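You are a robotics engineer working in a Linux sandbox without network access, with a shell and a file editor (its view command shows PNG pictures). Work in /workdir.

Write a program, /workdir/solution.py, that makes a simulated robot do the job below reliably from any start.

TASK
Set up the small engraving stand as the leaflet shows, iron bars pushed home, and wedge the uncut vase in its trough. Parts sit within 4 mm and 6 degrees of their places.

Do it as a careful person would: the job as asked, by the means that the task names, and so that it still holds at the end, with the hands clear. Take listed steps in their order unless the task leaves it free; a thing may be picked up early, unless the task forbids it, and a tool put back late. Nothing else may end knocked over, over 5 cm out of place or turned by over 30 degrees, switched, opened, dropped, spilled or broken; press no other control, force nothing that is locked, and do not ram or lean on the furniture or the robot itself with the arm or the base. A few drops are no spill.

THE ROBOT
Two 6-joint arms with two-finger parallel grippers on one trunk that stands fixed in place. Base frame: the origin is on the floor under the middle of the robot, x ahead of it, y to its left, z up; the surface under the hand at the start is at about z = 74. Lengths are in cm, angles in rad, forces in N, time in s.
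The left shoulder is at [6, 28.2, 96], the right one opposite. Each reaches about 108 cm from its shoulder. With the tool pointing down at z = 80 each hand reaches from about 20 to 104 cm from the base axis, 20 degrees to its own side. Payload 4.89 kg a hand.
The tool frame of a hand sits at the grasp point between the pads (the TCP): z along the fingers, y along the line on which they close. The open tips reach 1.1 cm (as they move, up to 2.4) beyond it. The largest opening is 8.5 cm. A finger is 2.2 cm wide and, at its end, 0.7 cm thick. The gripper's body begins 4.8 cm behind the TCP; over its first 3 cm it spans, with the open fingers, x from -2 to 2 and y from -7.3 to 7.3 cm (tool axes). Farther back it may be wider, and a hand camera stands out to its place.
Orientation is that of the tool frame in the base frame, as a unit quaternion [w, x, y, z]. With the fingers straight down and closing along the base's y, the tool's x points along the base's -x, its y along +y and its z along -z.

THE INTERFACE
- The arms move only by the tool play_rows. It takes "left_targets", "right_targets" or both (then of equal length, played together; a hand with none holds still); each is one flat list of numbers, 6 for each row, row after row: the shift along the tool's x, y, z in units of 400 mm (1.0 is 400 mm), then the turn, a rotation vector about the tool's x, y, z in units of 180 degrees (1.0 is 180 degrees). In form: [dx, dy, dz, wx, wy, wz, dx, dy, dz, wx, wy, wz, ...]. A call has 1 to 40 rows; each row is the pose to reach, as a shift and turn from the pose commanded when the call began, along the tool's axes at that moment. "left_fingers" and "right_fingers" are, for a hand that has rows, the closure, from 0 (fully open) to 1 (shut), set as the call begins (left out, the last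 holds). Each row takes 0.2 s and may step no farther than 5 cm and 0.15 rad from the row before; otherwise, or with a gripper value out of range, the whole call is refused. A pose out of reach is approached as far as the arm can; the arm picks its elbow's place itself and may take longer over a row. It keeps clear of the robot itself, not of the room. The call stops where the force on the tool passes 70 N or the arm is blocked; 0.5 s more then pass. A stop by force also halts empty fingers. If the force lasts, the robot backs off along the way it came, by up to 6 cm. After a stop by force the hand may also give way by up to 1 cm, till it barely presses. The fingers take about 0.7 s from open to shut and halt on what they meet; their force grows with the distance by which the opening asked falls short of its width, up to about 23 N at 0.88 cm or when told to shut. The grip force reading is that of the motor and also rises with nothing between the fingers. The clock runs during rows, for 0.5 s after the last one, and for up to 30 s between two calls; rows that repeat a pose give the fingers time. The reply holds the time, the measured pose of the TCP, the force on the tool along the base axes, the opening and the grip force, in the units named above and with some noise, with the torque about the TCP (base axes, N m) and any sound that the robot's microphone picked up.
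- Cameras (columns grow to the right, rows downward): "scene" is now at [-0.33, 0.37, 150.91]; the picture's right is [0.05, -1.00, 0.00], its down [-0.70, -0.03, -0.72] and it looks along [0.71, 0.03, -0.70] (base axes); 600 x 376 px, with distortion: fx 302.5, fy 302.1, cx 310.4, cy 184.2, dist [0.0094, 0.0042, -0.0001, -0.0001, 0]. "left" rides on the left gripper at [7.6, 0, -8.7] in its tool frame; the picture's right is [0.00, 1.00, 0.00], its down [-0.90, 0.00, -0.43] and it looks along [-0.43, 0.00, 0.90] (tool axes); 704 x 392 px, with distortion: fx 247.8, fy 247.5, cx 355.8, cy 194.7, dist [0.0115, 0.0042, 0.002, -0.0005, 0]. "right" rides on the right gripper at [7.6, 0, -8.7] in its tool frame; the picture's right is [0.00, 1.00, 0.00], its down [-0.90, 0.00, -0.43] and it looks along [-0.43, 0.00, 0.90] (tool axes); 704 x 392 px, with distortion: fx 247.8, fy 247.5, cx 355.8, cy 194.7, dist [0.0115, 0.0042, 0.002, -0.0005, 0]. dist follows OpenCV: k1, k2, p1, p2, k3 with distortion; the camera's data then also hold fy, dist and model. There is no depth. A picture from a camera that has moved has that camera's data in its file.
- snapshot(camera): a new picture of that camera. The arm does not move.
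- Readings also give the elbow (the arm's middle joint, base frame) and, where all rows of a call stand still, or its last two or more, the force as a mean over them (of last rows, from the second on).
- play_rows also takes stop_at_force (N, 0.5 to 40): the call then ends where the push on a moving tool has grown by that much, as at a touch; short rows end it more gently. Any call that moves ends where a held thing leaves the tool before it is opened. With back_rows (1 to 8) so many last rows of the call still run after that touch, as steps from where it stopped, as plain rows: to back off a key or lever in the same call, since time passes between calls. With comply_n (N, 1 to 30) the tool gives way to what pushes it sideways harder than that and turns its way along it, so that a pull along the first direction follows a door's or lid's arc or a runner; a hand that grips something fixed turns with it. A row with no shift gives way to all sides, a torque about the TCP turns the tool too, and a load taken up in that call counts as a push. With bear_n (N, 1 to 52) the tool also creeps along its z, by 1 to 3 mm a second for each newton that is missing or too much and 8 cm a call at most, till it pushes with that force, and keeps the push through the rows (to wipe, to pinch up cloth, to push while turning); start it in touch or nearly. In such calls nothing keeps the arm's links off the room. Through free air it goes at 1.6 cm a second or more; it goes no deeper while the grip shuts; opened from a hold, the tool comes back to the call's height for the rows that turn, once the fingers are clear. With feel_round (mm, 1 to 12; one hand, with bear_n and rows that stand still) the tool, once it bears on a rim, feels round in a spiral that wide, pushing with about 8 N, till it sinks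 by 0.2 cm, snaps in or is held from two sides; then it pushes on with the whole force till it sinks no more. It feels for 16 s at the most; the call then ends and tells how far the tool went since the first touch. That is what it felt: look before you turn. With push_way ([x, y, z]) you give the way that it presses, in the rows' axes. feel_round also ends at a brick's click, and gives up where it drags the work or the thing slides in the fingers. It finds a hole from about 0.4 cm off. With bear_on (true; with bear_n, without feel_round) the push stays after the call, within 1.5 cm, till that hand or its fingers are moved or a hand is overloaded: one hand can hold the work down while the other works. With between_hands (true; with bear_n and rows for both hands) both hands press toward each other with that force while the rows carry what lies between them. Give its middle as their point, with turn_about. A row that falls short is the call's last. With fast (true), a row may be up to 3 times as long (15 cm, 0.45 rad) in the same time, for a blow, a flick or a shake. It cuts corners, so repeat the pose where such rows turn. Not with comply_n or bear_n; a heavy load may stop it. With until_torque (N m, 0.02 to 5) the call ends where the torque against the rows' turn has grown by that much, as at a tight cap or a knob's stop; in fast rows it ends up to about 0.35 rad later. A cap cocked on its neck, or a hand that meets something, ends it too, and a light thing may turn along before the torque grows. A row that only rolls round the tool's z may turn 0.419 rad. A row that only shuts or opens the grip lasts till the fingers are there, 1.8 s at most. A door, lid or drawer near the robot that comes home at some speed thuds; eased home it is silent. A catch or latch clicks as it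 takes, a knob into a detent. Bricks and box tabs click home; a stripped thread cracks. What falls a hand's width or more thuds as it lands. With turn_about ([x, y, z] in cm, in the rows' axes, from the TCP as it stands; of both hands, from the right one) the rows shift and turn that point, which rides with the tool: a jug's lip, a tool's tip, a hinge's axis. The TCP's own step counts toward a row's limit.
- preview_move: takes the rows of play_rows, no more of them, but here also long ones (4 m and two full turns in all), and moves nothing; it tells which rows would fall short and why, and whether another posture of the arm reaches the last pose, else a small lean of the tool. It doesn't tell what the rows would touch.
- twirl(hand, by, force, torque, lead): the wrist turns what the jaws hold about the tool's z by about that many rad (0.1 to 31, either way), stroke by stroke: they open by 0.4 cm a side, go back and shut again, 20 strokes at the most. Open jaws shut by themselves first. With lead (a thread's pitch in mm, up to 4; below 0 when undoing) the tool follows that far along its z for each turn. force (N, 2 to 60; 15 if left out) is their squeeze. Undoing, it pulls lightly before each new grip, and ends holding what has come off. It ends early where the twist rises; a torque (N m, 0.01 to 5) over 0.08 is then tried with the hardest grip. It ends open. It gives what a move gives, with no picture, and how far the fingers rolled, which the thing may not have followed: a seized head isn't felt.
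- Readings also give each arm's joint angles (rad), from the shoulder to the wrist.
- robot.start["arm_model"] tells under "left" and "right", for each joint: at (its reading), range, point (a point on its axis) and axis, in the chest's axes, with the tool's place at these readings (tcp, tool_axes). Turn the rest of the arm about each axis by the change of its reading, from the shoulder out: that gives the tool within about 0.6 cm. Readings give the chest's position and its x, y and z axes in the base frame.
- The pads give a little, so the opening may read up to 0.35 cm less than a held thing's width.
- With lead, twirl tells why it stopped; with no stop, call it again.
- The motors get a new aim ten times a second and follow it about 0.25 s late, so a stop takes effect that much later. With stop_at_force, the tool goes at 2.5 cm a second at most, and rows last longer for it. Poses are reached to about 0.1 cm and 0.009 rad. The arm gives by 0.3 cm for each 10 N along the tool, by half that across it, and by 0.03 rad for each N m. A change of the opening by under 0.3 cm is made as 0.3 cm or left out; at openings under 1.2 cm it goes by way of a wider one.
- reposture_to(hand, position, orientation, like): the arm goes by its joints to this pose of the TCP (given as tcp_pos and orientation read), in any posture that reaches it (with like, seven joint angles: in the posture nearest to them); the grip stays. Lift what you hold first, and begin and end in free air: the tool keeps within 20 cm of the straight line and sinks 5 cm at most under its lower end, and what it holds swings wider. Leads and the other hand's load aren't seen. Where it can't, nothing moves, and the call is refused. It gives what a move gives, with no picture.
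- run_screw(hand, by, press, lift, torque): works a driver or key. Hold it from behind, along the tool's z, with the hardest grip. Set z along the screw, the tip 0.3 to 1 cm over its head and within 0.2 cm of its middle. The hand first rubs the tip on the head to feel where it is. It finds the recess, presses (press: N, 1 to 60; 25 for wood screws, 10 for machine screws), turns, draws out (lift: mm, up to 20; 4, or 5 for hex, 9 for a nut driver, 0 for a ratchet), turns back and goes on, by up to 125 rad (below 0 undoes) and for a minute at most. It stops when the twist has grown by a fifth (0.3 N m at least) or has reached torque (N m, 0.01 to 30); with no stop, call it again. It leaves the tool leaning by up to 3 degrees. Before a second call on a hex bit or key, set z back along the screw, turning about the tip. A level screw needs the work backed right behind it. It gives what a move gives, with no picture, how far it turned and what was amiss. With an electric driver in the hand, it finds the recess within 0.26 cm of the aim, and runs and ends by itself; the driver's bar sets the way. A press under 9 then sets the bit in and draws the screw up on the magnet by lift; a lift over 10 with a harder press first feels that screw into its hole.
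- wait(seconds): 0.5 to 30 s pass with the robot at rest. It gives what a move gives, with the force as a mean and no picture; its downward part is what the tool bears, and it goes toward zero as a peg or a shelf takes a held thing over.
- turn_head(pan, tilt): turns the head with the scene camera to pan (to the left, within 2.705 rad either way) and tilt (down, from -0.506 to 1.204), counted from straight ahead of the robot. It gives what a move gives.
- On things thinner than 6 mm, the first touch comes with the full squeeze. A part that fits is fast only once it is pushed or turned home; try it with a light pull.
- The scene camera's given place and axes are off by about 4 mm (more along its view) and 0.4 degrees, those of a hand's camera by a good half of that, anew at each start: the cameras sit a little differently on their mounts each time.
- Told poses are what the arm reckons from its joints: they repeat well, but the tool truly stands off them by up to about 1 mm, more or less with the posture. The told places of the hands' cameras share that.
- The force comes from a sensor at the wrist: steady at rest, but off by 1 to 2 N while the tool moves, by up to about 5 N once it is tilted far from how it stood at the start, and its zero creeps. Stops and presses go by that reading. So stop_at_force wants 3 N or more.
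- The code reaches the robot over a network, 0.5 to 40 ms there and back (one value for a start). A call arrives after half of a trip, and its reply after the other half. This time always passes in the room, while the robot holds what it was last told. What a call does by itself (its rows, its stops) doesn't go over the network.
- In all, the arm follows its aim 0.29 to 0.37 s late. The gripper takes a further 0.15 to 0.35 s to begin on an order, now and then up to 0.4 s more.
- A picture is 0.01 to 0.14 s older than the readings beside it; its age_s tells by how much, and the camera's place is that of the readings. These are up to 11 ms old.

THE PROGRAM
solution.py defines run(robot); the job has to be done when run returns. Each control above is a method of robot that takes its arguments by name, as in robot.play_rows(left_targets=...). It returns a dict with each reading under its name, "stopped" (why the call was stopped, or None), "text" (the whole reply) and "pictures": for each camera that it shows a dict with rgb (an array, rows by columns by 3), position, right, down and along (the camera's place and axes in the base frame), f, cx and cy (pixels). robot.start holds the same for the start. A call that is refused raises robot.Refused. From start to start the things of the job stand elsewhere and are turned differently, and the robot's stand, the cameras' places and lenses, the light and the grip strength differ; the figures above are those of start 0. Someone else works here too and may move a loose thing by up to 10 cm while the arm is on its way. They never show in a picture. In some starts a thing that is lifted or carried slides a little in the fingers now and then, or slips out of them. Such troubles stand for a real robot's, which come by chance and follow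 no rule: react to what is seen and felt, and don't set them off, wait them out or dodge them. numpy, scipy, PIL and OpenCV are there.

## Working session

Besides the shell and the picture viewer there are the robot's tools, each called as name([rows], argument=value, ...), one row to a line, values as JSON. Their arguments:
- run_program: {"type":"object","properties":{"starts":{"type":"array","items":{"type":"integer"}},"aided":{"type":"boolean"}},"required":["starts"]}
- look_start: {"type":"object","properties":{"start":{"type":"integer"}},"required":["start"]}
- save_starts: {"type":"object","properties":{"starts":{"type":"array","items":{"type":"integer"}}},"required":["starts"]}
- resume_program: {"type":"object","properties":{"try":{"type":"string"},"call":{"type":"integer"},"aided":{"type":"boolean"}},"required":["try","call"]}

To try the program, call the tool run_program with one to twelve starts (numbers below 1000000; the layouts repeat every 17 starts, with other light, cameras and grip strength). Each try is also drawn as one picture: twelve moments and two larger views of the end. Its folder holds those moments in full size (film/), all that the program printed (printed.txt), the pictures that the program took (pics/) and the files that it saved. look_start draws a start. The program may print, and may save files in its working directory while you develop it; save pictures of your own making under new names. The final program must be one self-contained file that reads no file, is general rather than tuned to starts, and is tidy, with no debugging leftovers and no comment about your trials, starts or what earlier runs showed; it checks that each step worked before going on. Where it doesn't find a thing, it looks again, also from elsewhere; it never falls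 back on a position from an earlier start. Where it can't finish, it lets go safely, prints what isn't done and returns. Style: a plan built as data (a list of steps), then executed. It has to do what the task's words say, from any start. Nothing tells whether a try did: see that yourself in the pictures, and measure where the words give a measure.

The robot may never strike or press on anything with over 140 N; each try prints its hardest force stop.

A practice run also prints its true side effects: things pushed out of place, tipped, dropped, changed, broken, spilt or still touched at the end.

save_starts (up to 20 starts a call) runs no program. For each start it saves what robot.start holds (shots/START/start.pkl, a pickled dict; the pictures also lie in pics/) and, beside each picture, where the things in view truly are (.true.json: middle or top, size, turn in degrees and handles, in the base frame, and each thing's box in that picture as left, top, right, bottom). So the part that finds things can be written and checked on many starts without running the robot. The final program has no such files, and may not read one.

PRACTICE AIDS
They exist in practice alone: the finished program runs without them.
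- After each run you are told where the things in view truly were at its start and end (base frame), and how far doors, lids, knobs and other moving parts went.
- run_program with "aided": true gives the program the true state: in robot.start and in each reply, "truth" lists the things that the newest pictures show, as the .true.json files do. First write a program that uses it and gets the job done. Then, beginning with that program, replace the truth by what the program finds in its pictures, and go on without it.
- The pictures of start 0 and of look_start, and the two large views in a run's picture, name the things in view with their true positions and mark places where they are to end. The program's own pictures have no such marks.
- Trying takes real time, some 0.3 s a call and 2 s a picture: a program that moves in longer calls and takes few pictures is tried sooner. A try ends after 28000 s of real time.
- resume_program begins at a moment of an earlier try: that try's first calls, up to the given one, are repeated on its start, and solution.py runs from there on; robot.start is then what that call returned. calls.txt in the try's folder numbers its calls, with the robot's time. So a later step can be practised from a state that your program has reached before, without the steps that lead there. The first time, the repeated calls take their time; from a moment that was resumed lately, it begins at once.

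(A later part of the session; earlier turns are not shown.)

```bash
cd /workdir && wc -l src/*.py && ls runs | tail -30
```

```text
   176 src/a_geometry.py
   189 src/b_shapes.py
   309 src/c_views.py
   158 src/d_arms.py
   225 src/e_finding.py
   219 src/f_planning.py
   128 src/g_rig.py
   228 src/h_job.py
   402 src/i_work.py
  2034 total
015_start44
015_start45
015_start46
015_start47
016_start16
016_start5
017_start48
017_start49
017_start50
017_start51
017_start52
017_start53
017_start54
017_start55
017_start56
017_start57
017_start58
017_start59
018_start60
018_start61
018_start62
018_start63
018_start64
018_start65
018_start66
018_start67
018_start68
018_start69
018_start70
018_start71
```

```bash
cd /workdir && cat src/i_work.py
```

```text
# ---------------------------------------------------------------- doing the steps

PUT_DOWN = [(0, 0, 2.5)]
HARD = 7.0
PATIENCE = 9
PROBES = [(0, 0), (0, 0), (0.2, 0), (-0.2, 0), (0, 0.2), (0, -0.2)]


class Moved(Trouble):
    """A part is not where it was."""


def unsteadiness(shape, pose):
    """A cost for laying a shape down on a small foot."""
    points = place(pose, shape.points)
    foot = np.ptp(place(inverse(pose), points[points[:, 2] < TABLE + 0.05]), axis=0)
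    return 0.7 * (pose[2, 3] - TABLE) / max(np.median(foot), 1.0)


class Fitter(Lookout):
    """A rig that does the steps of a plan."""

    def __init__(self, robot, plan):
        super().__init__(robot, plan)
        self.fetched, self.chance = [], np.random.default_rng(0)

    def done(self, step):
        return step.part is not None and self.standing_out(step) < HOME

    def goal(self, step):
        """Where the step's part is let go, and the offsets along which it comes there."""
        lead = np.array(step.lead, float) @ self.base.pose[:3, :3].T
        return moved(self.seat(step) @ turn(X, step.slant), -step.short * self.way_in(step)), lead

    def spaces_at(self, step, part):
        """What the hands will have to keep clear of when a step comes, if it is done with that part."""
        earlier = [s for s in self.plan[:self.plan.index(step)] if not s.part]
        used = [body for body in self.loose() if any(s.kind == body.kind for s in earlier)]
        built = [Body(s.kind, self.base.pose @ s.seat) for s in earlier]
        return [self.space(hand, [part] + used, built) for hand in self.hands]

    def direct_move(self, step, part):
        """The best way to take a part straight to the step's seat."""
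        goal, lead = self.goal(step)
        return cheapest(best_move(space, part, goal, lead, goal_costs(space, part.kind, goal, lead))
                        for space in self.spaces_at(step, part))

    def free_places(self, part):
        """Poses in which a part could be laid on the table, away from everything and from the finished stand."""
        stand = [Body(step.kind, self.base.pose @ step.seat) for step in self.plan]
        solid = solid_of([body for body in self.bodies if body is not part] + stand)
        spots = place(self.base.pose, grid(np.arange(-15, 16, 2.0), np.arange(-52, 53, 2.0), [1.0]).reshape(-1, 3))
        room = np.minimum(solid.distance(spots, 8), 0.5 * solid.distance(spots + 10 * Z, 16))
        merit = room - 0.03 * np.linalg.norm(spots - part.position, axis=1) - 0.05 * np.maximum(spots[:, 0] - 65, 0)
        turns = np.concatenate([turn(Z, np.arange(0, 360, 30)) @ upright(rest) for rest in part.shape.rests])
        turns = moved(turns, (TABLE - place(turns, part.shape.points)[..., 2].min(1))[:, None] * Z)
        for _ in range(6):
            spot = spots[merit.argmax()]
            merit = np.where(np.linalg.norm(spots - spot, axis=1) < 10, -np.inf, merit)
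            poses = moved(turns, spot * (1, 1, 0))
            points = place(poses, part.shape.points)
            on_table = place(inverse(self.base.pose), points)[..., 0].min(1) > -20
            yield poses[on_table & (solid.distance(points).min(1) > 1.5)]

    def move_by_table(self, step, part):
        """The best way to lay a part on the table now so that it can be taken to the step's seat from there."""
        best, (goal, lead) = Move(), self.goal(step)
        later = [(space, goal_costs(space, part.kind, goal, lead)) for space in self.spaces_at(step, part)]
        for tries, places in enumerate(self.free_places(part)):
            for pose in places:
                onward = cheapest(best_move(space, Body(part.kind, pose), goal, lead, costs, 40) for space, costs in later)
                for space in [self.space(hand, [part]) for hand in self.hands if onward.cost + 2 < best.cost]:
                    move = best_move(space, part, pose, PUT_DOWN, goal_costs(space, part.kind, pose, PUT_DOWN), 80)
                    move.cost += onward.cost + unsteadiness(part.shape, pose)
                    best = cheapest([best, move])
            if best.hand and tries:
                break
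        return best

    def foresee(self, step):
        """A move that fetches out a part that the stand would be in the way of later, if there is such a part."""
        for later in {s.kind: s for s in self.plan[self.plan.index(step):] if s.kind != step.kind}.values():
            for part in self.loose(later.kind):
                cost = 0 if part in self.fetched else self.direct_move(later, part).cost
                if cost > HARD:
                    move = self.move_by_table(later, part)
                    if move.cost < min(cost + 2, 2 * HARD):
                        self.fetched.append(part)
                        return move
        return Move()

    def take(self, move):
        """Looks at a part from just above it, grips it and checks the grip."""
        hand, part = move.hand, move.part
        hand.attempt = part.pose @ move.twin @ move.grip
        self.travel(hand, hand.attempt @ shift(z=-BACK_OFF), move.opening)
        views, before = [self.look(hand.camera)], part.pose
        basis = freedom(0.25, 0.03, 0.3, 10 / part.shape.radius)
        snap(part, basis, views, self.bodies)
        adjust({part: basis}, views, self.bodies)
        LOG("   hover", part.kind, "moved %.2f" % gap_between(part.shape, part.pose, before))  #D
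        DUMP("hover", self, views)  #D
        if not shown(part, views, self.bodies) or gap_between(part.shape, part.pose, before) > 0.8:
            self.bodies.remove(part)
            raise Moved(f"the {part.kind} is not where it was")
        tool = part.pose @ move.twin @ move.grip
        self.glide(hand, tool @ shift(z=-BACK_OFF + 1))
        touched = self.feel(hand, [tool @ shift(z=-1), tool], 5, 0.45)
        if touched and apart(hand.pose, tool)[0] > 0.4:
            self.glide(hand, tool @ shift(z=-BACK_OFF))
            raise Moved(f"the fingers met something on their way to the {part.kind}")
        self.glide(hand, tool @ shift(z=-0.25) if touched else tool)
        self.fingers(hand, 0)
        LOG("   gripped gap %.2f of %.2f" % (hand.gap, move.width), difference(hand.pose, tool)[:3], hand.force, touched)  #D
        if abs(hand.gap - move.width) > 0.45:
            self.fingers(hand, move.opening)
            self.glide(hand, tool @ shift(z=-BACK_OFF))
            raise Moved(f"the fingers did not close on the {part.kind}")
        hand.load, hand.width, part.state = part, hand.gap, "held"
        hand.grip, hand.planned_grip = inverse(part.pose @ move.twin) @ hand.pose, move.grip
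        part.pose = hand.centred_load()
        hand.grip = inverse(part.pose) @ hand.pose

    def watch(self, hand, goal):
        """Brings the other hand's camera to where it sees the load on its way to a goal, and gives the cameras that do."""
        other, part, tool = self.other(hand), hand.load, goal @ hand.grip
        space = self.space(other, ahead=[*hand.line(hand.pose, tool, 4), tool @ shift(z=-BACK_OFF)])
        screens = Solid(np.r_[solid_of([body for body in self.bodies if body is not part]).corners, hand.gripper()])
        def worth(directions):
            return (1 + np.abs(directions @ hand.pose[:3, 1])) / 2 * (1 - 0.5 * directions[:, 2] ** 2)
        vantages = space.vantages(place(part.pose, part.shape.template[0][:40]), screens, worth)
        for _, pose in itertools.islice(vantages, 0, 40, 4):
            with contextlib.suppress(Trouble):
                if self.visit(other, [pose]):
                    LOG("   watch", True, (other.pose @ other.camera_place)[:3, 3] - part.position)  #D
                    return [hand.camera, other.camera]
        LOG("   watch", False)  #D
        self.park(other)
        return [hand.camera]

    def sight(self, hand, cameras, supports):
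        """Measures how the load lies in the fingers, and where the parts are that it is to go on."""
        part, views = hand.load, [self.look(camera) for camera in cameras]
        DUMP("sight", self, views)  #D
        freedoms = {self.base: freedom(0.01, 0.01, 0.01, 0.01)}
        for step in supports:
            step.part.pose = self.base.pose @ step.seat
            freedoms[step.part] = freedom(0.08, 0.03, 0.15, 4 / step.part.shape.radius)
        adjust(freedoms, views, self.bodies, slack=0.07)
        expected = hand.centred_load()
        for slide in (1, 2.5, 5):
            axes, pads = hand.pose[:3, :3], (hand.pose @ shift(z=tip_reach(hand.gap) - 1.2))[:3, 3]
            turns = axes * np.radians([0.7, 3 * slide, 0.7])
            basis = np.block([[axes * (0.25 * slide, 0.035, 0.25 * slide), np.cross(turns.T, expected[:3, 3] - pads).T],
                              [np.zeros((3, 3)), turns]])
            part.pose = expected
            snap(part, basis, views, self.bodies)
            adjust({**freedoms, part: basis}, views, self.bodies, slack=0.07)
            LOG("   sight", slide, difference(part.pose, expected)[:3], np.degrees(difference(part.pose, expected)[3:]).round(1), [ERR(s.part) for s in supports])  #D
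            if shown(part, views, self.bodies):
                hand.grip = inverse(part.pose) @ hand.pose
                return
        part.pose = expected
        raise Trouble(f"the {part.kind} is not to be seen in the fingers")

    def still_holds(self, hand, cameras):
        """Looks whether the load still lies in the fingers as it did."""
        views, others = [self.look(camera) for camera in cameras], [body for body in self.bodies if body is not hand.load]
        support, _, area = coverage(hand.load, views, [view.render(others) for view in views])
        LOG("   holds %.2f %.1f" % (support, area))  #D
        return support > 0.45 or area < 2

    def insert(self, hand, step):
        """Takes the load to the step's seat: it is sighted just before, and then felt in."""
        (goal, lead), way = self.goal(step), self.way_in(step)
        sideways = np.array([self.base.pose[:3, 1], np.cross(way, self.base.pose[:3, 1])])
        step.begun, hand.attempt = True, goal @ hand.grip
        self.travel(hand, moved(goal, lead[0]) @ hand.grip)
        LOG("   carried", hand.force)  #D
        cameras = self.watch(hand, goal)
        for probe in PROBES:
            for _ in range(3):
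                self.sight(hand, cameras, [self.steps[name] for name in step.on])
                goal = moved(self.goal(step)[0], probe @ sideways)
                error = gap_between(hand.load.shape, hand.load.pose, moved(goal, lead[0]))
                self.glide(hand, moved(goal, lead[0]) @ hand.grip, 0.5, stop_at_force=10)
                if error < 0.6:
                    break
            path = [moved(goal, offset) @ hand.grip for offset in [*lead, 0 * way]]
            reached = 1 + len(list(itertools.takewhile(lambda pose: self.ease(hand, pose), path[1:])))
            LOG("   insert", step.name, probe, "left", goal[:3, 3] - hand.load.position, hand.force)  #D
            if reached == len(path) and self.still_holds(hand, cameras):
                return cameras
            for pose in path[reached - 1::-1]:
                self.glide(hand, pose, 0.5)
        raise Trouble(f"the {step.name} does not go in")

    def let_go(self, hand, pose, state):
        part, hand.load = hand.load, None
        part.pose, part.state = pose, state
        self.fingers(hand, hand.width + 1)
        LOG("   opened", hand.force)  #D
        away = hand.pose @ shift(z=-BACK_OFF)
        if self.feel(hand, [away], 6, 0.5):
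            LOG("   SNAGGED", hand.force)  #D
            self.fingers(hand, hand.width + 2)
        self.glide(hand, away)
        return part

    def put_down(self, hand, pose):
        """Lays the load on the table, and looks where it has come to rest."""
        self.travel(hand, moved(pose, PUT_DOWN[0]) @ hand.grip)
        cameras = self.watch(hand, pose)
        self.sight(hand, cameras, [])
        self.glide(hand, moved(pose, PUT_DOWN[0]) @ hand.grip, 0.5, stop_at_force=10)
        self.feel(hand, [moved(pose, -0.8 * Z) @ hand.grip], 4)
        part = self.let_go(hand, hand.load.pose, "loose")
        views = [self.look(camera) for camera in cameras]
        refine(part, views, self.bodies)
        if not shown(part, views, self.bodies):
            self.bodies.remove(part)
            raise Moved(f"the {part.kind} did not stay as it was laid down")

    def fit(self, step):
        """Fetches a part for the step, by way of the table if it has to be gripped anew, and seats it."""
        parts, aside = self.loose(step.kind), self.foresee(step)
        if not parts:
            raise Moved(f"no {step.kind} is to be seen")
        goal = self.goal(step)[0]
        covering = [part for part in self.loose() if solid_of([part]).distance(place(goal, SHAPES[step.kind].points)).min() < 0.3]
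        move = cheapest(self.direct_move(step, part) for part in parts if covering in ([], [part]))
        if not aside.hand and not move.hand:
            aside = cheapest(self.move_by_table([s for s in self.plan if s.kind == part.kind and not s.part][0], part)
                             for part in covering or parts)
        if aside.hand:
            LOG(step.name, "by table", aside.part.kind, DESCRIBE(aside))  #D
            self.take(aside)
            return self.put_down(aside.hand, aside.goal)
        if not move.hand:
            return self.drag(covering or parts)
        LOG(step.name, DESCRIBE(move))  #D
        self.take(move)
        cameras = self.insert(move.hand, step)
        step.part = self.let_go(move.hand, self.goal(step)[0], "seated")
        views = [self.look(camera) for camera in cameras]
        DUMP("seated", self, views)  #D
        if not self.in_place(step, views):
            raise Moved(f"the {step.name} did not stay in its place")

    def push_home(self, step):
        """Pushes the end of a bar with the back of the shut fingers until its collar meets the cheek."""
        way, travel = self.way_in(step), self.standing_out(step)
        end = place(step.part.pose, step.part.shape.ends)[0]
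        turns = make_pose(self.base.pose[:3, :3]) @ turn(X, [0, 20, -20])[:, None] @ turn(Z, [90, -90]) @ POINTING_DOWN
        tools = moved(turns.reshape(-1, 4, 4), end - 1.35 * way) @ shift(z=1.5 - tip_reach(0))
        hand, tool = self.bring_fingertips(step.part, tools, np.zeros(len(tools)), [-1.5 * way, travel * way])
        if not hand:
            raise Trouble(f"the {step.name} can not be reached")
        step.pushes += 1
        felt = self.feel(hand, [moved(tool, (travel + 0.12 * min(step.pushes, 4)) * way)], 6, 0.1)
        LOG("   push", step.name, "pushed %.2f of %.2f" % ((hand.pose[:3, 3] - tool[:3, 3]) @ way, travel), hand.force)  #D
        self.glide(hand, moved(hand.pose, -0.8 * way), 0.1)
        self.glide(hand, moved(hand.pose, -1.5 * way), 0.5)

    def bring_fingertips(self, part, tools, costs, offsets):
        """Takes a shut hand to the first of some offsets from the best of some tool poses that touch a part."""
        choices = []
        for hand in self.hands:
            space = self.space(hand, [part])
            totals = costs + space.awkwardness(tools)
            stages = [lambda poses, _, offset=offset: (moved(poses, offset), 0) for offset in [0 * Z, *offsets]]
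            totals += tightness(space.sweep(tools, stages, totals < np.inf))
            choices += [(totals[i], hand, tools[i]) for i in np.argsort(totals)[:5] if totals[i] < np.inf]
        for _, hand, tool in sorted(choices, key=lambda choice: choice[0]):
            if self.visit(hand, [moved(tool, offsets[0])], 0):
                hand.attempt = tool
                return hand, tool
        return None, None

    def press(self, part, force, draw=0 * Z):
        """Presses the shut fingers on a part's top and perhaps draws it along; tells whether a hand could get there."""
        solid, tilts = solid_of([part]), np.array([0, 25, -25, 45, -45])
        columns = place(part.pose, part.shape.template[0][:40])[:, None] + np.arange(0, 25, 0.1)[:, None] * Z
        tops = columns[np.arange(len(columns)), (solid.distance(columns) > 0).argmax(1)]
        corners = make_pose(position=np.outer(1.1 * np.sign(tilts), X) - tip_reach(0) * Z)
        turns = turn(Z, np.arange(0, 360, 30))[:, None] @ turn(Y, tilts) @ POINTING_DOWN @ corners
        tools = moved(turns.reshape(-1, 4, 4), tops[:, None]).reshape(-1, 4, 4)
        costs = np.repeat(0.5 * np.linalg.norm((tops - part.position)[:, :2], axis=1), len(tools) // len(tops))
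        costs[solid.distance(place(tools, gripper_points(0))).min(1) < -0.15] = np.inf
        hand, tool = self.bring_fingertips(part, tools, costs, [2 * Z, draw / 2, draw, draw + 2 * Z])
        if hand:
            felt = self.feel(hand, [moved(tool, -2 * Z)], force, 0.15)
            LOG("   press", part.kind, felt, difference(hand.pose, tool)[:3], draw, hand.pose[2, 2], hand.force)  #D
            if felt and draw.any():
                self.glide(hand, moved(hand.pose, -0.15 * Z))
                LOG("   bearing", hand.force)  #D
                felt = self.feel(hand, [moved(hand.pose, draw)], 15, 0.3)
                LOG("   drawn", felt, difference(hand.pose, tool)[:3], hand.force)  #D
            self.glide(hand, moved(hand.pose, 2.5 * Z), 0.5)
        return hand is not None

    def draws(self, part):
        """Shifts along the table that would bring a part more into the open, the likeliest first."""
        others = [body for body in self.bodies if body is not part]
        ways = turn(Z, np.arange(0, 360, 30))[:, :3, 0]
        if isinstance(part.shape, Lathed):
            ways = np.outer((1, -1), unit(part.pose[:3, 2] * (1, 1, 0)))
        points, solid = place(part.pose, part.shape.points), solid_of(others)
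        tipping = np.ptp(points[:, 2]) / (np.ptp(points @ ways.T, axis=0) + 0.1)
        points = points + (ways[:, None] * np.arange(8)[:, None])[:, :, None]
        passing = solid_of([body for body in others if body.state != "loose"]).distance(points + 0.2 * Z).min(2)
        free = np.minimum.accumulate(passing, 1) > min(passing[0, 0], 0) - 0.1
        free &= (place(inverse(self.base.pose), points)[..., :2] > (-20, -60)).all((2, 3))
        room = solid.distance(points, 4).mean(2) + 0.5 * solid.distance(points + 12 * Z, 8).mean(2)
        room = np.where(free, room - 0.05 * points[..., 0].mean(2).clip(80), -np.inf)[:, 2:]
        merit = room.max(1) - 0.4 * tipping + self.chance.normal(0, 0.2, len(ways))
        return [ways[i] * (2 + room[i].argmax()) for i in np.argsort(-merit)[:6] if np.isfinite(merit[i])]

    def drag(self, parts):
        """Draws one of some parts that no grip suits out into the open, and looks where it has got to."""
        if not any(self.press(part, 4, draw) for part in parts for draw in self.draws(part)):
            self.bodies = [body for body in self.bodies if body not in parts]
            raise Trouble(f"no grip on the {parts[0].kind} suits")
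        self.survey()

    def set_aside(self, hand):
        """Lowers the load at some free place on the table until it touches, and lets go."""
        part, space = hand.load, self.space(hand)
        for height in (0.3, 1, 3, 7):
            for poses in self.free_places(part):
                poses = moved((poses[:, None] @ part.shape.twins).reshape(-1, 4, 4), height * Z)
                tools = poses @ hand.grip
                costs = space.putting(tools, np.full(len(tools), hand.width), PUT_DOWN) + 0.5 * poses[:, 2, 3]
                tools = tools[np.argsort(costs)[:min(5, np.isfinite(costs).sum())]]
                if self.visit(hand, moved(tools, part.shape.radius * Z)):
                    self.feel(hand, [moved(hand.pose, -(part.shape.radius + height + 1) * Z)], 4, 0.4)
                    return self.let_go(hand, part.pose, "loose")
        raise Trouble(f"there is no place to lay the {part.kind}")

    def free_hands(self):
        """Lays aside whatever is held, and takes both hands to their rests."""
        for hand in self.hands:
            if hand.load:
                with contextlib.suppress(Trouble):
                    self.park(self.other(hand))
                self.set_aside(hand)
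        self.park_both()

    def note(self, trouble):
        """Reports some trouble, and keeps in mind the tool pose that was being tried unless a part merely slipped."""
        print(f"Trouble: {trouble}")
        LOG("TROUBLE", repr(trouble), TRACE(trouble))  #D
        for hand in self.hands:
            if hand.attempt is not None and not isinstance(trouble, Dropped):
                hand.failures.append(hand.attempt)
            hand.attempt = None

    def work(self):
        """Does the next thing that the plan asks for, and tells whether a last look shows it all done."""
        step = next((step for step in self.plan if not self.done(step)), None)
        if step is None:
            self.survey()
            return all(map(self.done, self.plan))
        self.park_both()
        if not step.part:
            self.fit(step)
        elif step.slides:
            self.push_home(step)
            self.survey()
        else:
            self.press(step.part, 12)
            self.survey()
        for hand in self.hands:
            hand.attempt = None
        return False


def run(robot):
    plan = make_plan()
    fitter = Fitter(robot, plan)
    HOOK(fitter)  #D
    unsure, furthest, patience = True, 0, PATIENCE
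    while patience > 0:
        try:
            if unsure:
                fitter.free_hands()
                fitter.survey()
                unsure = False
            if fitter.work():
                print("The stand is set up and the vase is wedged in its trough.")
                return
            patience -= 0.5
        except Exception as trouble:
            fitter.note(trouble)
            unsure, patience = True, patience - 1
        if sum(map(fitter.done, plan)) > furthest:
            furthest, patience = furthest + 1, PATIENCE
    with contextlib.suppress(Trouble):
        fitter.free_hands()
    print("Not done:", ", ".join(step.name for step in plan if not fitter.done(step)) or "the last check")
```

```bash
cd /workdir && cat src/g_rig.py src/h_job.py
```

```text
# ---------------------------------------------------------------- driving the robot


class Dropped(Trouble):
    """A part has left the fingers."""


class Rig:
    """The robot with its two hands and three cameras, and the things known to be around it."""

    def __init__(self, robot):
        self.robot, self.head = robot, Camera("scene")
        self.hands = [Hand(name, robot.start) for name in ("left", "right")]
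        self.base, self.bodies = None, []

    def other(self, hand):
        return self.hands[hand is self.hands[0]]

    def space(self, hand, without=(), extra=(), ahead=()):
        """What the hand has to keep clear of, but for its load; ahead are poses that the other hand is about to take."""
        bodies = [body for body in self.bodies if body is not hand.load and body not in without] + list(extra)
        blocks = [place(self.base.pose, FURNITURE) if self.base else CLUTTER[None] - 12 * Z] + [body.corners for body in bodies]
        blocks += [place(body.pose, LEAFLET_FOLD[None]) for body in bodies if body.kind == "leaflet"]
        other = self.other(hand)
        return Space(hand, np.concatenate(blocks), np.r_[other.bulk(), other.sweep(np.array([other.pose, *ahead]))])

    def play(self, hand, poses, gap=None, **options):
        """Takes the hand through some poses, and tells whether it was stopped on the way."""
        if gap is not None:
            options[f"{hand.name}_fingers"] = float(np.clip(1 - gap / 8.5, 0, 1))
        for i in range(0, len(poses), 40):
            rows = inverse(hand.pose) @ np.array(poses[i:i + 40])
            rows = np.c_[rows[:, :3, 3] / 40, Rotation.from_matrix(rows[:, :3, :3]).as_rotvec() / np.pi]
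            try:
                reply = self.robot.play_rows(**{f"{hand.name}_targets": rows.ravel().tolist()}, **options)
            except self.robot.Refused as refusal:
                raise Trouble(f"a move was refused: {refusal}") from refusal
            for each in self.hands:
                each.read(reply)
            self.reply = reply  #D
            if reply["stopped"] and "as much as was asked" not in reply["stopped"]: LOG("stopped", hand.name, reply["stopped"], hand.pose[:3, 3], hand.force)  #D
            if hand.load and (hand.gap < hand.width - 0.7 or "left the tool" in (reply["stopped"] or "")):
                LOG("DROP", hand.load.kind, hand.load.position - self.base.position, "gap", hand.gap, hand.width, reply["stopped"])  #D
                kind = hand.load.kind
                self.bodies.remove(hand.load)
                hand.load = None
                raise Dropped(f"the {kind} slipped out of the fingers")
            if reply["stopped"]:
                return True
        return False

    def fingers(self, hand, gap):
        self.play(hand, [hand.pose] * 4, gap)

    def arrive(self, hand, rows, **options):
        """Takes the hand through some rows and makes sure that it got to the last."""
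        stopped = self.play(hand, [*rows, rows[-1]], **options)
        distance, angle = apart(hand.pose, rows[-1])
        if stopped or distance > 1.5 or angle > 5:
            raise Trouble(f"the {hand.name} hand did not get where it was sent")

    def glide(self, hand, pose, step=1.0, **options):
        self.arrive(hand, hand.line(hand.pose, pose, step), **options)

    def feel(self, hand, poses, force, step=0.2):
        """Goes slowly through some poses until something is felt, and tells whether it was."""
        rows = np.concatenate([hand.line(a, b, step) for a, b in zip([hand.pose, *poses], poses)])
        return self.play(hand, rows, stop_at_force=force)

    def ease(self, hand, pose):
        """Feels its way to a pose, going on after a light touch as long as that gains ground; tells whether it got there."""
        before, left = np.inf, apart(hand.pose, pose)[0]
        while left < before - 0.1:
            touched = self.feel(hand, [pose], 5, 0.15)
            before, left = left, apart(hand.pose, pose)[0]
            if touched: LOG("   touched, left %.2f" % left, hand.force)  #D
            if not touched or left < 0.2:
                break
        return left < 0.35

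    def route(self, hand, pose, gap):
        return self.space(hand).route(pose, hand.gap if gap is None else gap, hand.load_points(), 3.0 if hand.load else 4.0)

    def edge_out(self, hand):
        LOG("   edge out", hand.name, hand.pose[:3, 3], self.space(hand).way_out()[:3, 3])  #D
        self.feel(hand, [self.space(hand).way_out()], 8, 0.5)

    def visit(self, hand, poses, gap=None):
        """Takes the hand to the first of some poses that it has a clear way to, and tells whether there was one."""
        for _ in range(3):
            if not self.space(hand).ways_up(hand.pose, hand.gap, hand.load_points()):
                self.edge_out(hand)
        for pose in poses:
            way = self.route(hand, pose, gap)
            if way:
                up, onward = way
                if len(up):
                    self.arrive(hand, up)
                self.arrive(hand, onward, gap=gap)
                return True
        return False

    def travel(self, hand, pose, gap=None):
        """Takes the hand to a pose by a clear way, and sets its opening on the way."""
        if not self.visit(hand, [pose], gap):
            raise Trouble(f"there is no clear way for the {hand.name} hand")

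    def park(self, hand):
        """Takes an empty hand to its rest, edging toward it as long as it has no clear way."""
        for _ in range(4):
            if apart(hand.pose, hand.rest)[0] < 3 or self.visit(hand, [hand.rest], 8.5):
                return
            self.edge_out(hand)
        self.travel(hand, hand.rest, 8.5)

    def park_both(self):
        """Takes both hands to their rests, first the one that has a clear way."""
        for hand in sorted(self.hands, key=lambda hand: self.route(hand, hand.rest, 8.5) is None):
            self.park(hand)

    def look(self, camera):
        picture = self.robot.snapshot(camera=camera.name)
        self.truth = picture.get("truth")  #D
        hulls = [corners for hand in self.hands for corners in hand.gripper()]
        hulls += [ball[:3] + ball[3] * BALL for hand in self.hands if hand.camera is not camera for ball in hand.bulk()]
        return View(camera, picture["pictures"][camera.name], hulls)


# ---------------------------------------------------------------- the plan


@dataclass(eq=False)
class Step:
    """Puts a part of some kind at its seat, given in the base board's frame.

    The part comes along the offsets in lead, tipped by slant degrees, and rests on the parts of the steps named in on.
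    It is let go short of its seat; one that slides is then pushed home.
    """
    name: str
    kind: str
    seat: np.ndarray
    lead: tuple
    on: tuple = ()
    short: float = 0.03
    slant: float = 0.0
    slides: bool = False
    begun: bool = False
    pushes: int = 0
    part: Body = None


def make_plan():
    sides, ends = {"left": 8.5, "right": -8.5}, {"rear": 4.5, "front": -4.5}
    across, lying = turn(Z, 90), turn(X, 90)
    return [
        *[Step(f"{end} {side} leg", "leg", shift(x, y, 6.8), [(0, 0, 3.2)])
          for end, x in ends.items() for side, y in sides.items()],
        *[Step(f"{side} bearer", "bearer", shift(0, y, 13.5) @ across, [(0, 0, 3.2)], [f"{end} {side} leg" for end in ends])
          for side, y in sides.items()],
        Step("plank", "plank", shift(0, 0, 15.3) @ across, [(0, 0, 4.6)], ["left bearer", "right bearer"]),
        *[Step(f"{side} bar", "bar", shift(-2.0, y, 14.8) @ across @ lying, [(-10.6, 0, 0)], [f"{side} bearer"],
               short=3.9, slides=True) for side, y in sides.items()],
        Step("cleat", "cleat", shift(0, 13.6, 18.9) @ across, [(0, 0, 3.4)], ["plank"], short=0.1),
        Step("vase", "vase", shift(0, 0.15, 19.6) @ lying, [(0, -0.7, 7.4), (0, -0.7, 0.55), (0, 0, 0.55)], ["plank"],
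             short=0.15, slant=-2.5),
        Step("wedge", "wedge", shift(0, -13.2, 20.0) @ across, [(0, -1.2, 3.8), (0, 0, 2.8)], ["plank"]),
    ]


# ---------------------------------------------------------------- keeping track of the parts

HOME = 0.2
PARTS = {"plank": 1, "vase": 1, "wedge": 1, "bearer": 2, "leg": 4, "cleat": 1, "bar": 2}
# Places of a hand camera over the table, about the base board, with the headings of the hand.
ROUNDS = [(-20, 42, 0), (-20, 21, 0), (-20, 0, 0), (-20, -21, 0), (-20, -42, 0), (2, 34, 0), (2, 11, 0), (2, -11, 0),
          (2, -34, 0), (12, 30, -110), (12, -30, 110), (-8, 6, 90), (-8, -6, -90), (14, 8, -150), (14, -8, 150)]


def shown(body, views, bodies):
    """Whether the views show the body where it is thought to be."""
    others = [b for b in bodies if b is not body]
    support = coverage(body, views, [view.render(others) for view in views])[0]
    edges = agreement(body, views, others)[0]
    LOG("   shown", body.kind, "%.2f %.2f" % (support, edges), ERR(body))  #D
    if flipped(body, views, others, 1) is not None: LOG("   FLIPPED", body.kind)  #D
    return convincing(support, edges) and flipped(body, views, others, 1) is None


class Lookout(Rig):
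    """A rig that keeps track of the parts."""

    def __init__(self, robot, plan):
        super().__init__(robot)
        self.plan, self.steps, self.surveys = plan, {step.name: step for step in plan}, 0

    def loose(self, kind=None):
        return [body for body in self.bodies if body.state == "loose" and kind in (None, body.kind)]

    def seat(self, step):
        """Where a step's part belongs; on a single other part, it goes by where that one is."""
        if len(step.on) == 1 and self.steps[step.on[0]].part:
            support = self.steps[step.on[0]]
            return support.part.pose @ inverse(support.seat) @ step.seat
        return self.base.pose @ step.seat

    def way_in(self, step):
        return -self.base.pose[:3, :3] @ unit(np.array(step.lead[-1], float))

    def standing_out(self, step):
        """How far a seated part is from home."""
        return (self.seat(step)[:3, 3] - step.part.position) @ self.way_in(step)

    def round_views(self, stations):
        """Pictures of the table from above, each by the hand that gets nearest to its station."""
        variants = grid([0, 4, 8, 12, 16], [0, 10, 20], [0, 20, -20, 40, -40]).reshape(-1, 3)
        back, tilt, swing = variants.T
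        tours, views = {hand: [] for hand in self.hands}, []
        for eye, heading in stations:
            choices = []
            for hand in self.hands:
                inward = unit((hand.shoulder - eye) * (1, 1, 0)) if eye[1] > hand.shoulder[1] - 12 else Y
                turns = turn(Z, heading + swing) @ turn(Y, -tilt) @ POINTING_DOWN
                tools = moved(turns, eye + back[:, None] * inward - turns[:, :3, :3] @ hand.camera_place[:3, 3])
                costs = back + tilt / 5 + np.abs(swing) / 10 + 3 * (eye[1] * hand.shoulder[1] <= 0)
                choices += [(cost, hand, tool) for cost, tool in itertools.islice(self.space(hand).first_clear(tools, costs), 1)]
            if choices:
                _, hand, tool = min(choices, key=lambda choice: choice[0])
                tours[hand].append(tool)
        for hand, tour in tours.items():
            while tour:
                tour.sort(key=lambda tool: apart(hand.pose, tool)[0] + 15 * abs(hand.joints(tool)[5] - hand.angles[5]))
                if self.visit(hand, [tour.pop(0)]):
                    views.append(self.look(hand.camera))
            self.park(hand)
        return views

    def find_base(self):
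        """Finds the base board roughly: with the head's camera, turning the head if need be, or else with the hands'."""
        turns = resting_turns(SHAPES["base"], (-30, 30))
        for pan in (None, 0.3, -0.3, "hands"):
            if pan == "hands":
                views = self.round_views([(np.array([52, y, 122.0]), 0) for y in (30, 10, -10, -30)])
            else:
                if pan:
                    self.robot.turn_head(pan=pan, tilt=0.8)
                views = [self.look(self.head)]
            balance(views)
            for base in search("base", 1, views, [], (40, -40, TABLE), (100, 30, TABLE + 4), 0.6, turns):
                self.base, base.state = base, "fixed"
                return
        raise Trouble("the base board is not to be seen")

    def learn_room(self, views):
        """Finds the base board and what is fixed around it, and learns how the hand cameras sit."""
        balance(views)
        middle, turns = self.base.position, resting_turns(SHAPES["base"], (-30, 30))
        found = search("base", 1, views, [], middle - (22, 28, 0), middle + (22, 28, 4), 0.5, turns)
        if not found:
            raise Trouble("the base board is not to be seen from above")
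        self.base.pose = found[0].pose
        adjust({self.base: freedom(1, 0.02, 0.02, 2)}, views, [self.base], (4, 3, 2, 1.2), calibrate=True)
        for view in views:
            view.refresh()
        self.bodies = [self.base] + [Body(kind, self.base.pose, "fixed") for kind in FIXTURES]
        middle = self.base.position
        for leaflet in search("leaflet", 1, views, self.bodies, middle + (5, -45, -1), middle + (50, 45, 29), 1.0,
                              resting_turns(SHAPES["leaflet"], (-30, 30))):
            leaflet.state = "fixed"
            self.bodies.append(leaflet)

    def survey(self):
        """Looks the whole table over, checks the known parts and seeks the others. Each survey looks from other places."""
        self.park_both()
        if not self.base:
            self.find_base()
        first, swing = not self.bodies, (0, 1, -1)[self.surveys % 3]
        unseen = [Body("leaflet", self.base.pose @ shift(30), "fixed")] * first
        self.surveys, self.bodies = self.surveys + 1, self.bodies + unseen
        views = self.round_views([(self.base.position + (x + 3 * swing, y + 5 * swing, 40), heading) for x, y, heading in ROUNDS])
        if first:
            self.bodies = []
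            self.learn_room(views)
        self.review(views, 13 if first else 26)
        if first:
            freedoms = {body: freedom(0.5, 0.02, 0.05, 5) if body is self.base or settle(body, self.bodies) else freedom(0.5, 0.5, 5, 5)
                        for body in [self.base] + self.loose() if not isinstance(body.shape, Lathed)}
            adjust(freedoms, views, self.bodies, (1.2, 0.8), calibrate=True)
            for body in self.bodies:
                if body.kind in FIXTURES:
                    body.pose = self.base.pose
        LOG("survey", len(views), "base", self.base.position, [(b.kind, ERR(b)) for b in self.loose()])  #D
        DUMP("survey", self, views)  #D

    def missing(self, kind):
        return PARTS[kind] - sum(body.kind == kind for body in self.bodies)

    def seek(self, views, height):
        """Seeks the missing parts up to some height over the table: twice as they would rest, then in any pose."""
        low, high = self.base.position + (-23, -62, -0.4), self.base.position + (36, 62, height)
        for turns in (None, None, ANY_TURNS):
            for kind in filter(self.missing, PARTS):
                self.bodies += search(kind, self.missing(kind), views, self.bodies, low, high, turns=turns)

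    def review(self, views, height):
        """Checks the known parts against the views, forgets those that are no longer there, and seeks the missing."""
        for body in self.loose():
            refine(body, views, self.bodies, 0.5)
            if not shown(body, views, self.bodies):
                self.bodies.remove(body)
        self.seek(views, height)
        laden, proven, count = {name for step in self.plan if step.part for name in step.on}, set(), len(self.bodies)
        for step in reversed(self.plan):
            if step.part and step.name in proven:
                step.part.pose = self.base.pose @ step.seat
            elif step.part:
                self.in_place(step, views, step.name in laden)
            if step.part and (step.slides or self.standing_out(step) < HOME):
                proven.update(step.on)
        if len(self.bodies) < count:
            self.seek(views, height)
        for step in self.plan:
            if not step.part and step.begun and all(self.steps[name].part for name in step.on):
                self.adopt(step, views)

    def adopt(self, step, views):
        """Checks whether a part that was lost has come to rest in the step's seat."""
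        bodies = self.bodies
        near = [body for body in self.loose(step.kind) if apart(body.pose, self.seat(step))[0] < body.shape.radius + 2]
        if near or self.missing(step.kind):
            self.bodies = [body for body in bodies if body not in near[:1]]
            if not self.in_place(step, views):
                self.bodies = bodies

    def in_place(self, step, views, laden=False):
        """Looks whether a part is in the step's seat; one that slides or is laden may stand out. One near by is loose."""
        seat, others = self.seat(step), [body for body in self.bodies if body is not step.part]
        way, tilt = self.way_in(step), 15 / SHAPES[step.kind].radius
        outs, basis = np.arange(0, 2.1 if laden else 0.1, 0.4), freedom(0.3, 0.5, tilt, tilt)
        if step.slides:
            outs = np.arange(0, self.standing_out(step) + 2.5 if step.part else 12, 0.4)
            basis = np.c_[freedom(0.06, 0.06, 0.6, 0.6)[:, 1:], np.r_[0.4 * way, 0, 0, 0]]
        seen = max((Body(step.kind, moved(seat, -out * way)) for out in outs), key=lambda rival: marks(rival, views, others))
        snap(seen, basis, views, others)
        adjust({self.base: freedom(0.01, 0.01, 0.01, 0.01), seen: basis}, views, others + [seen], slack=0.07)
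        offset = difference(seen.pose, seat)[:3]
        LOG("   in place", step.name, offset, np.degrees(difference(seen.pose, seat)[3:]).round(1))  #D
        step.part, self.bodies = None, others
        if shown(seen, views, others):
            self.bodies = others + [seen]
            if not step.slides and np.linalg.norm(offset) < 0.33 and gap_between(seen.shape, seen.pose, seat) < 0.8:
                step.part, seen.state, seen.pose = seen, "seated", seat
            elif step.slides or (laden and np.linalg.norm(offset[:2]) < 1):
                step.part, seen.state, seen.pose = seen, "seated", moved(seat, min(offset @ way, 0) * way)
        return step.part is not None
```

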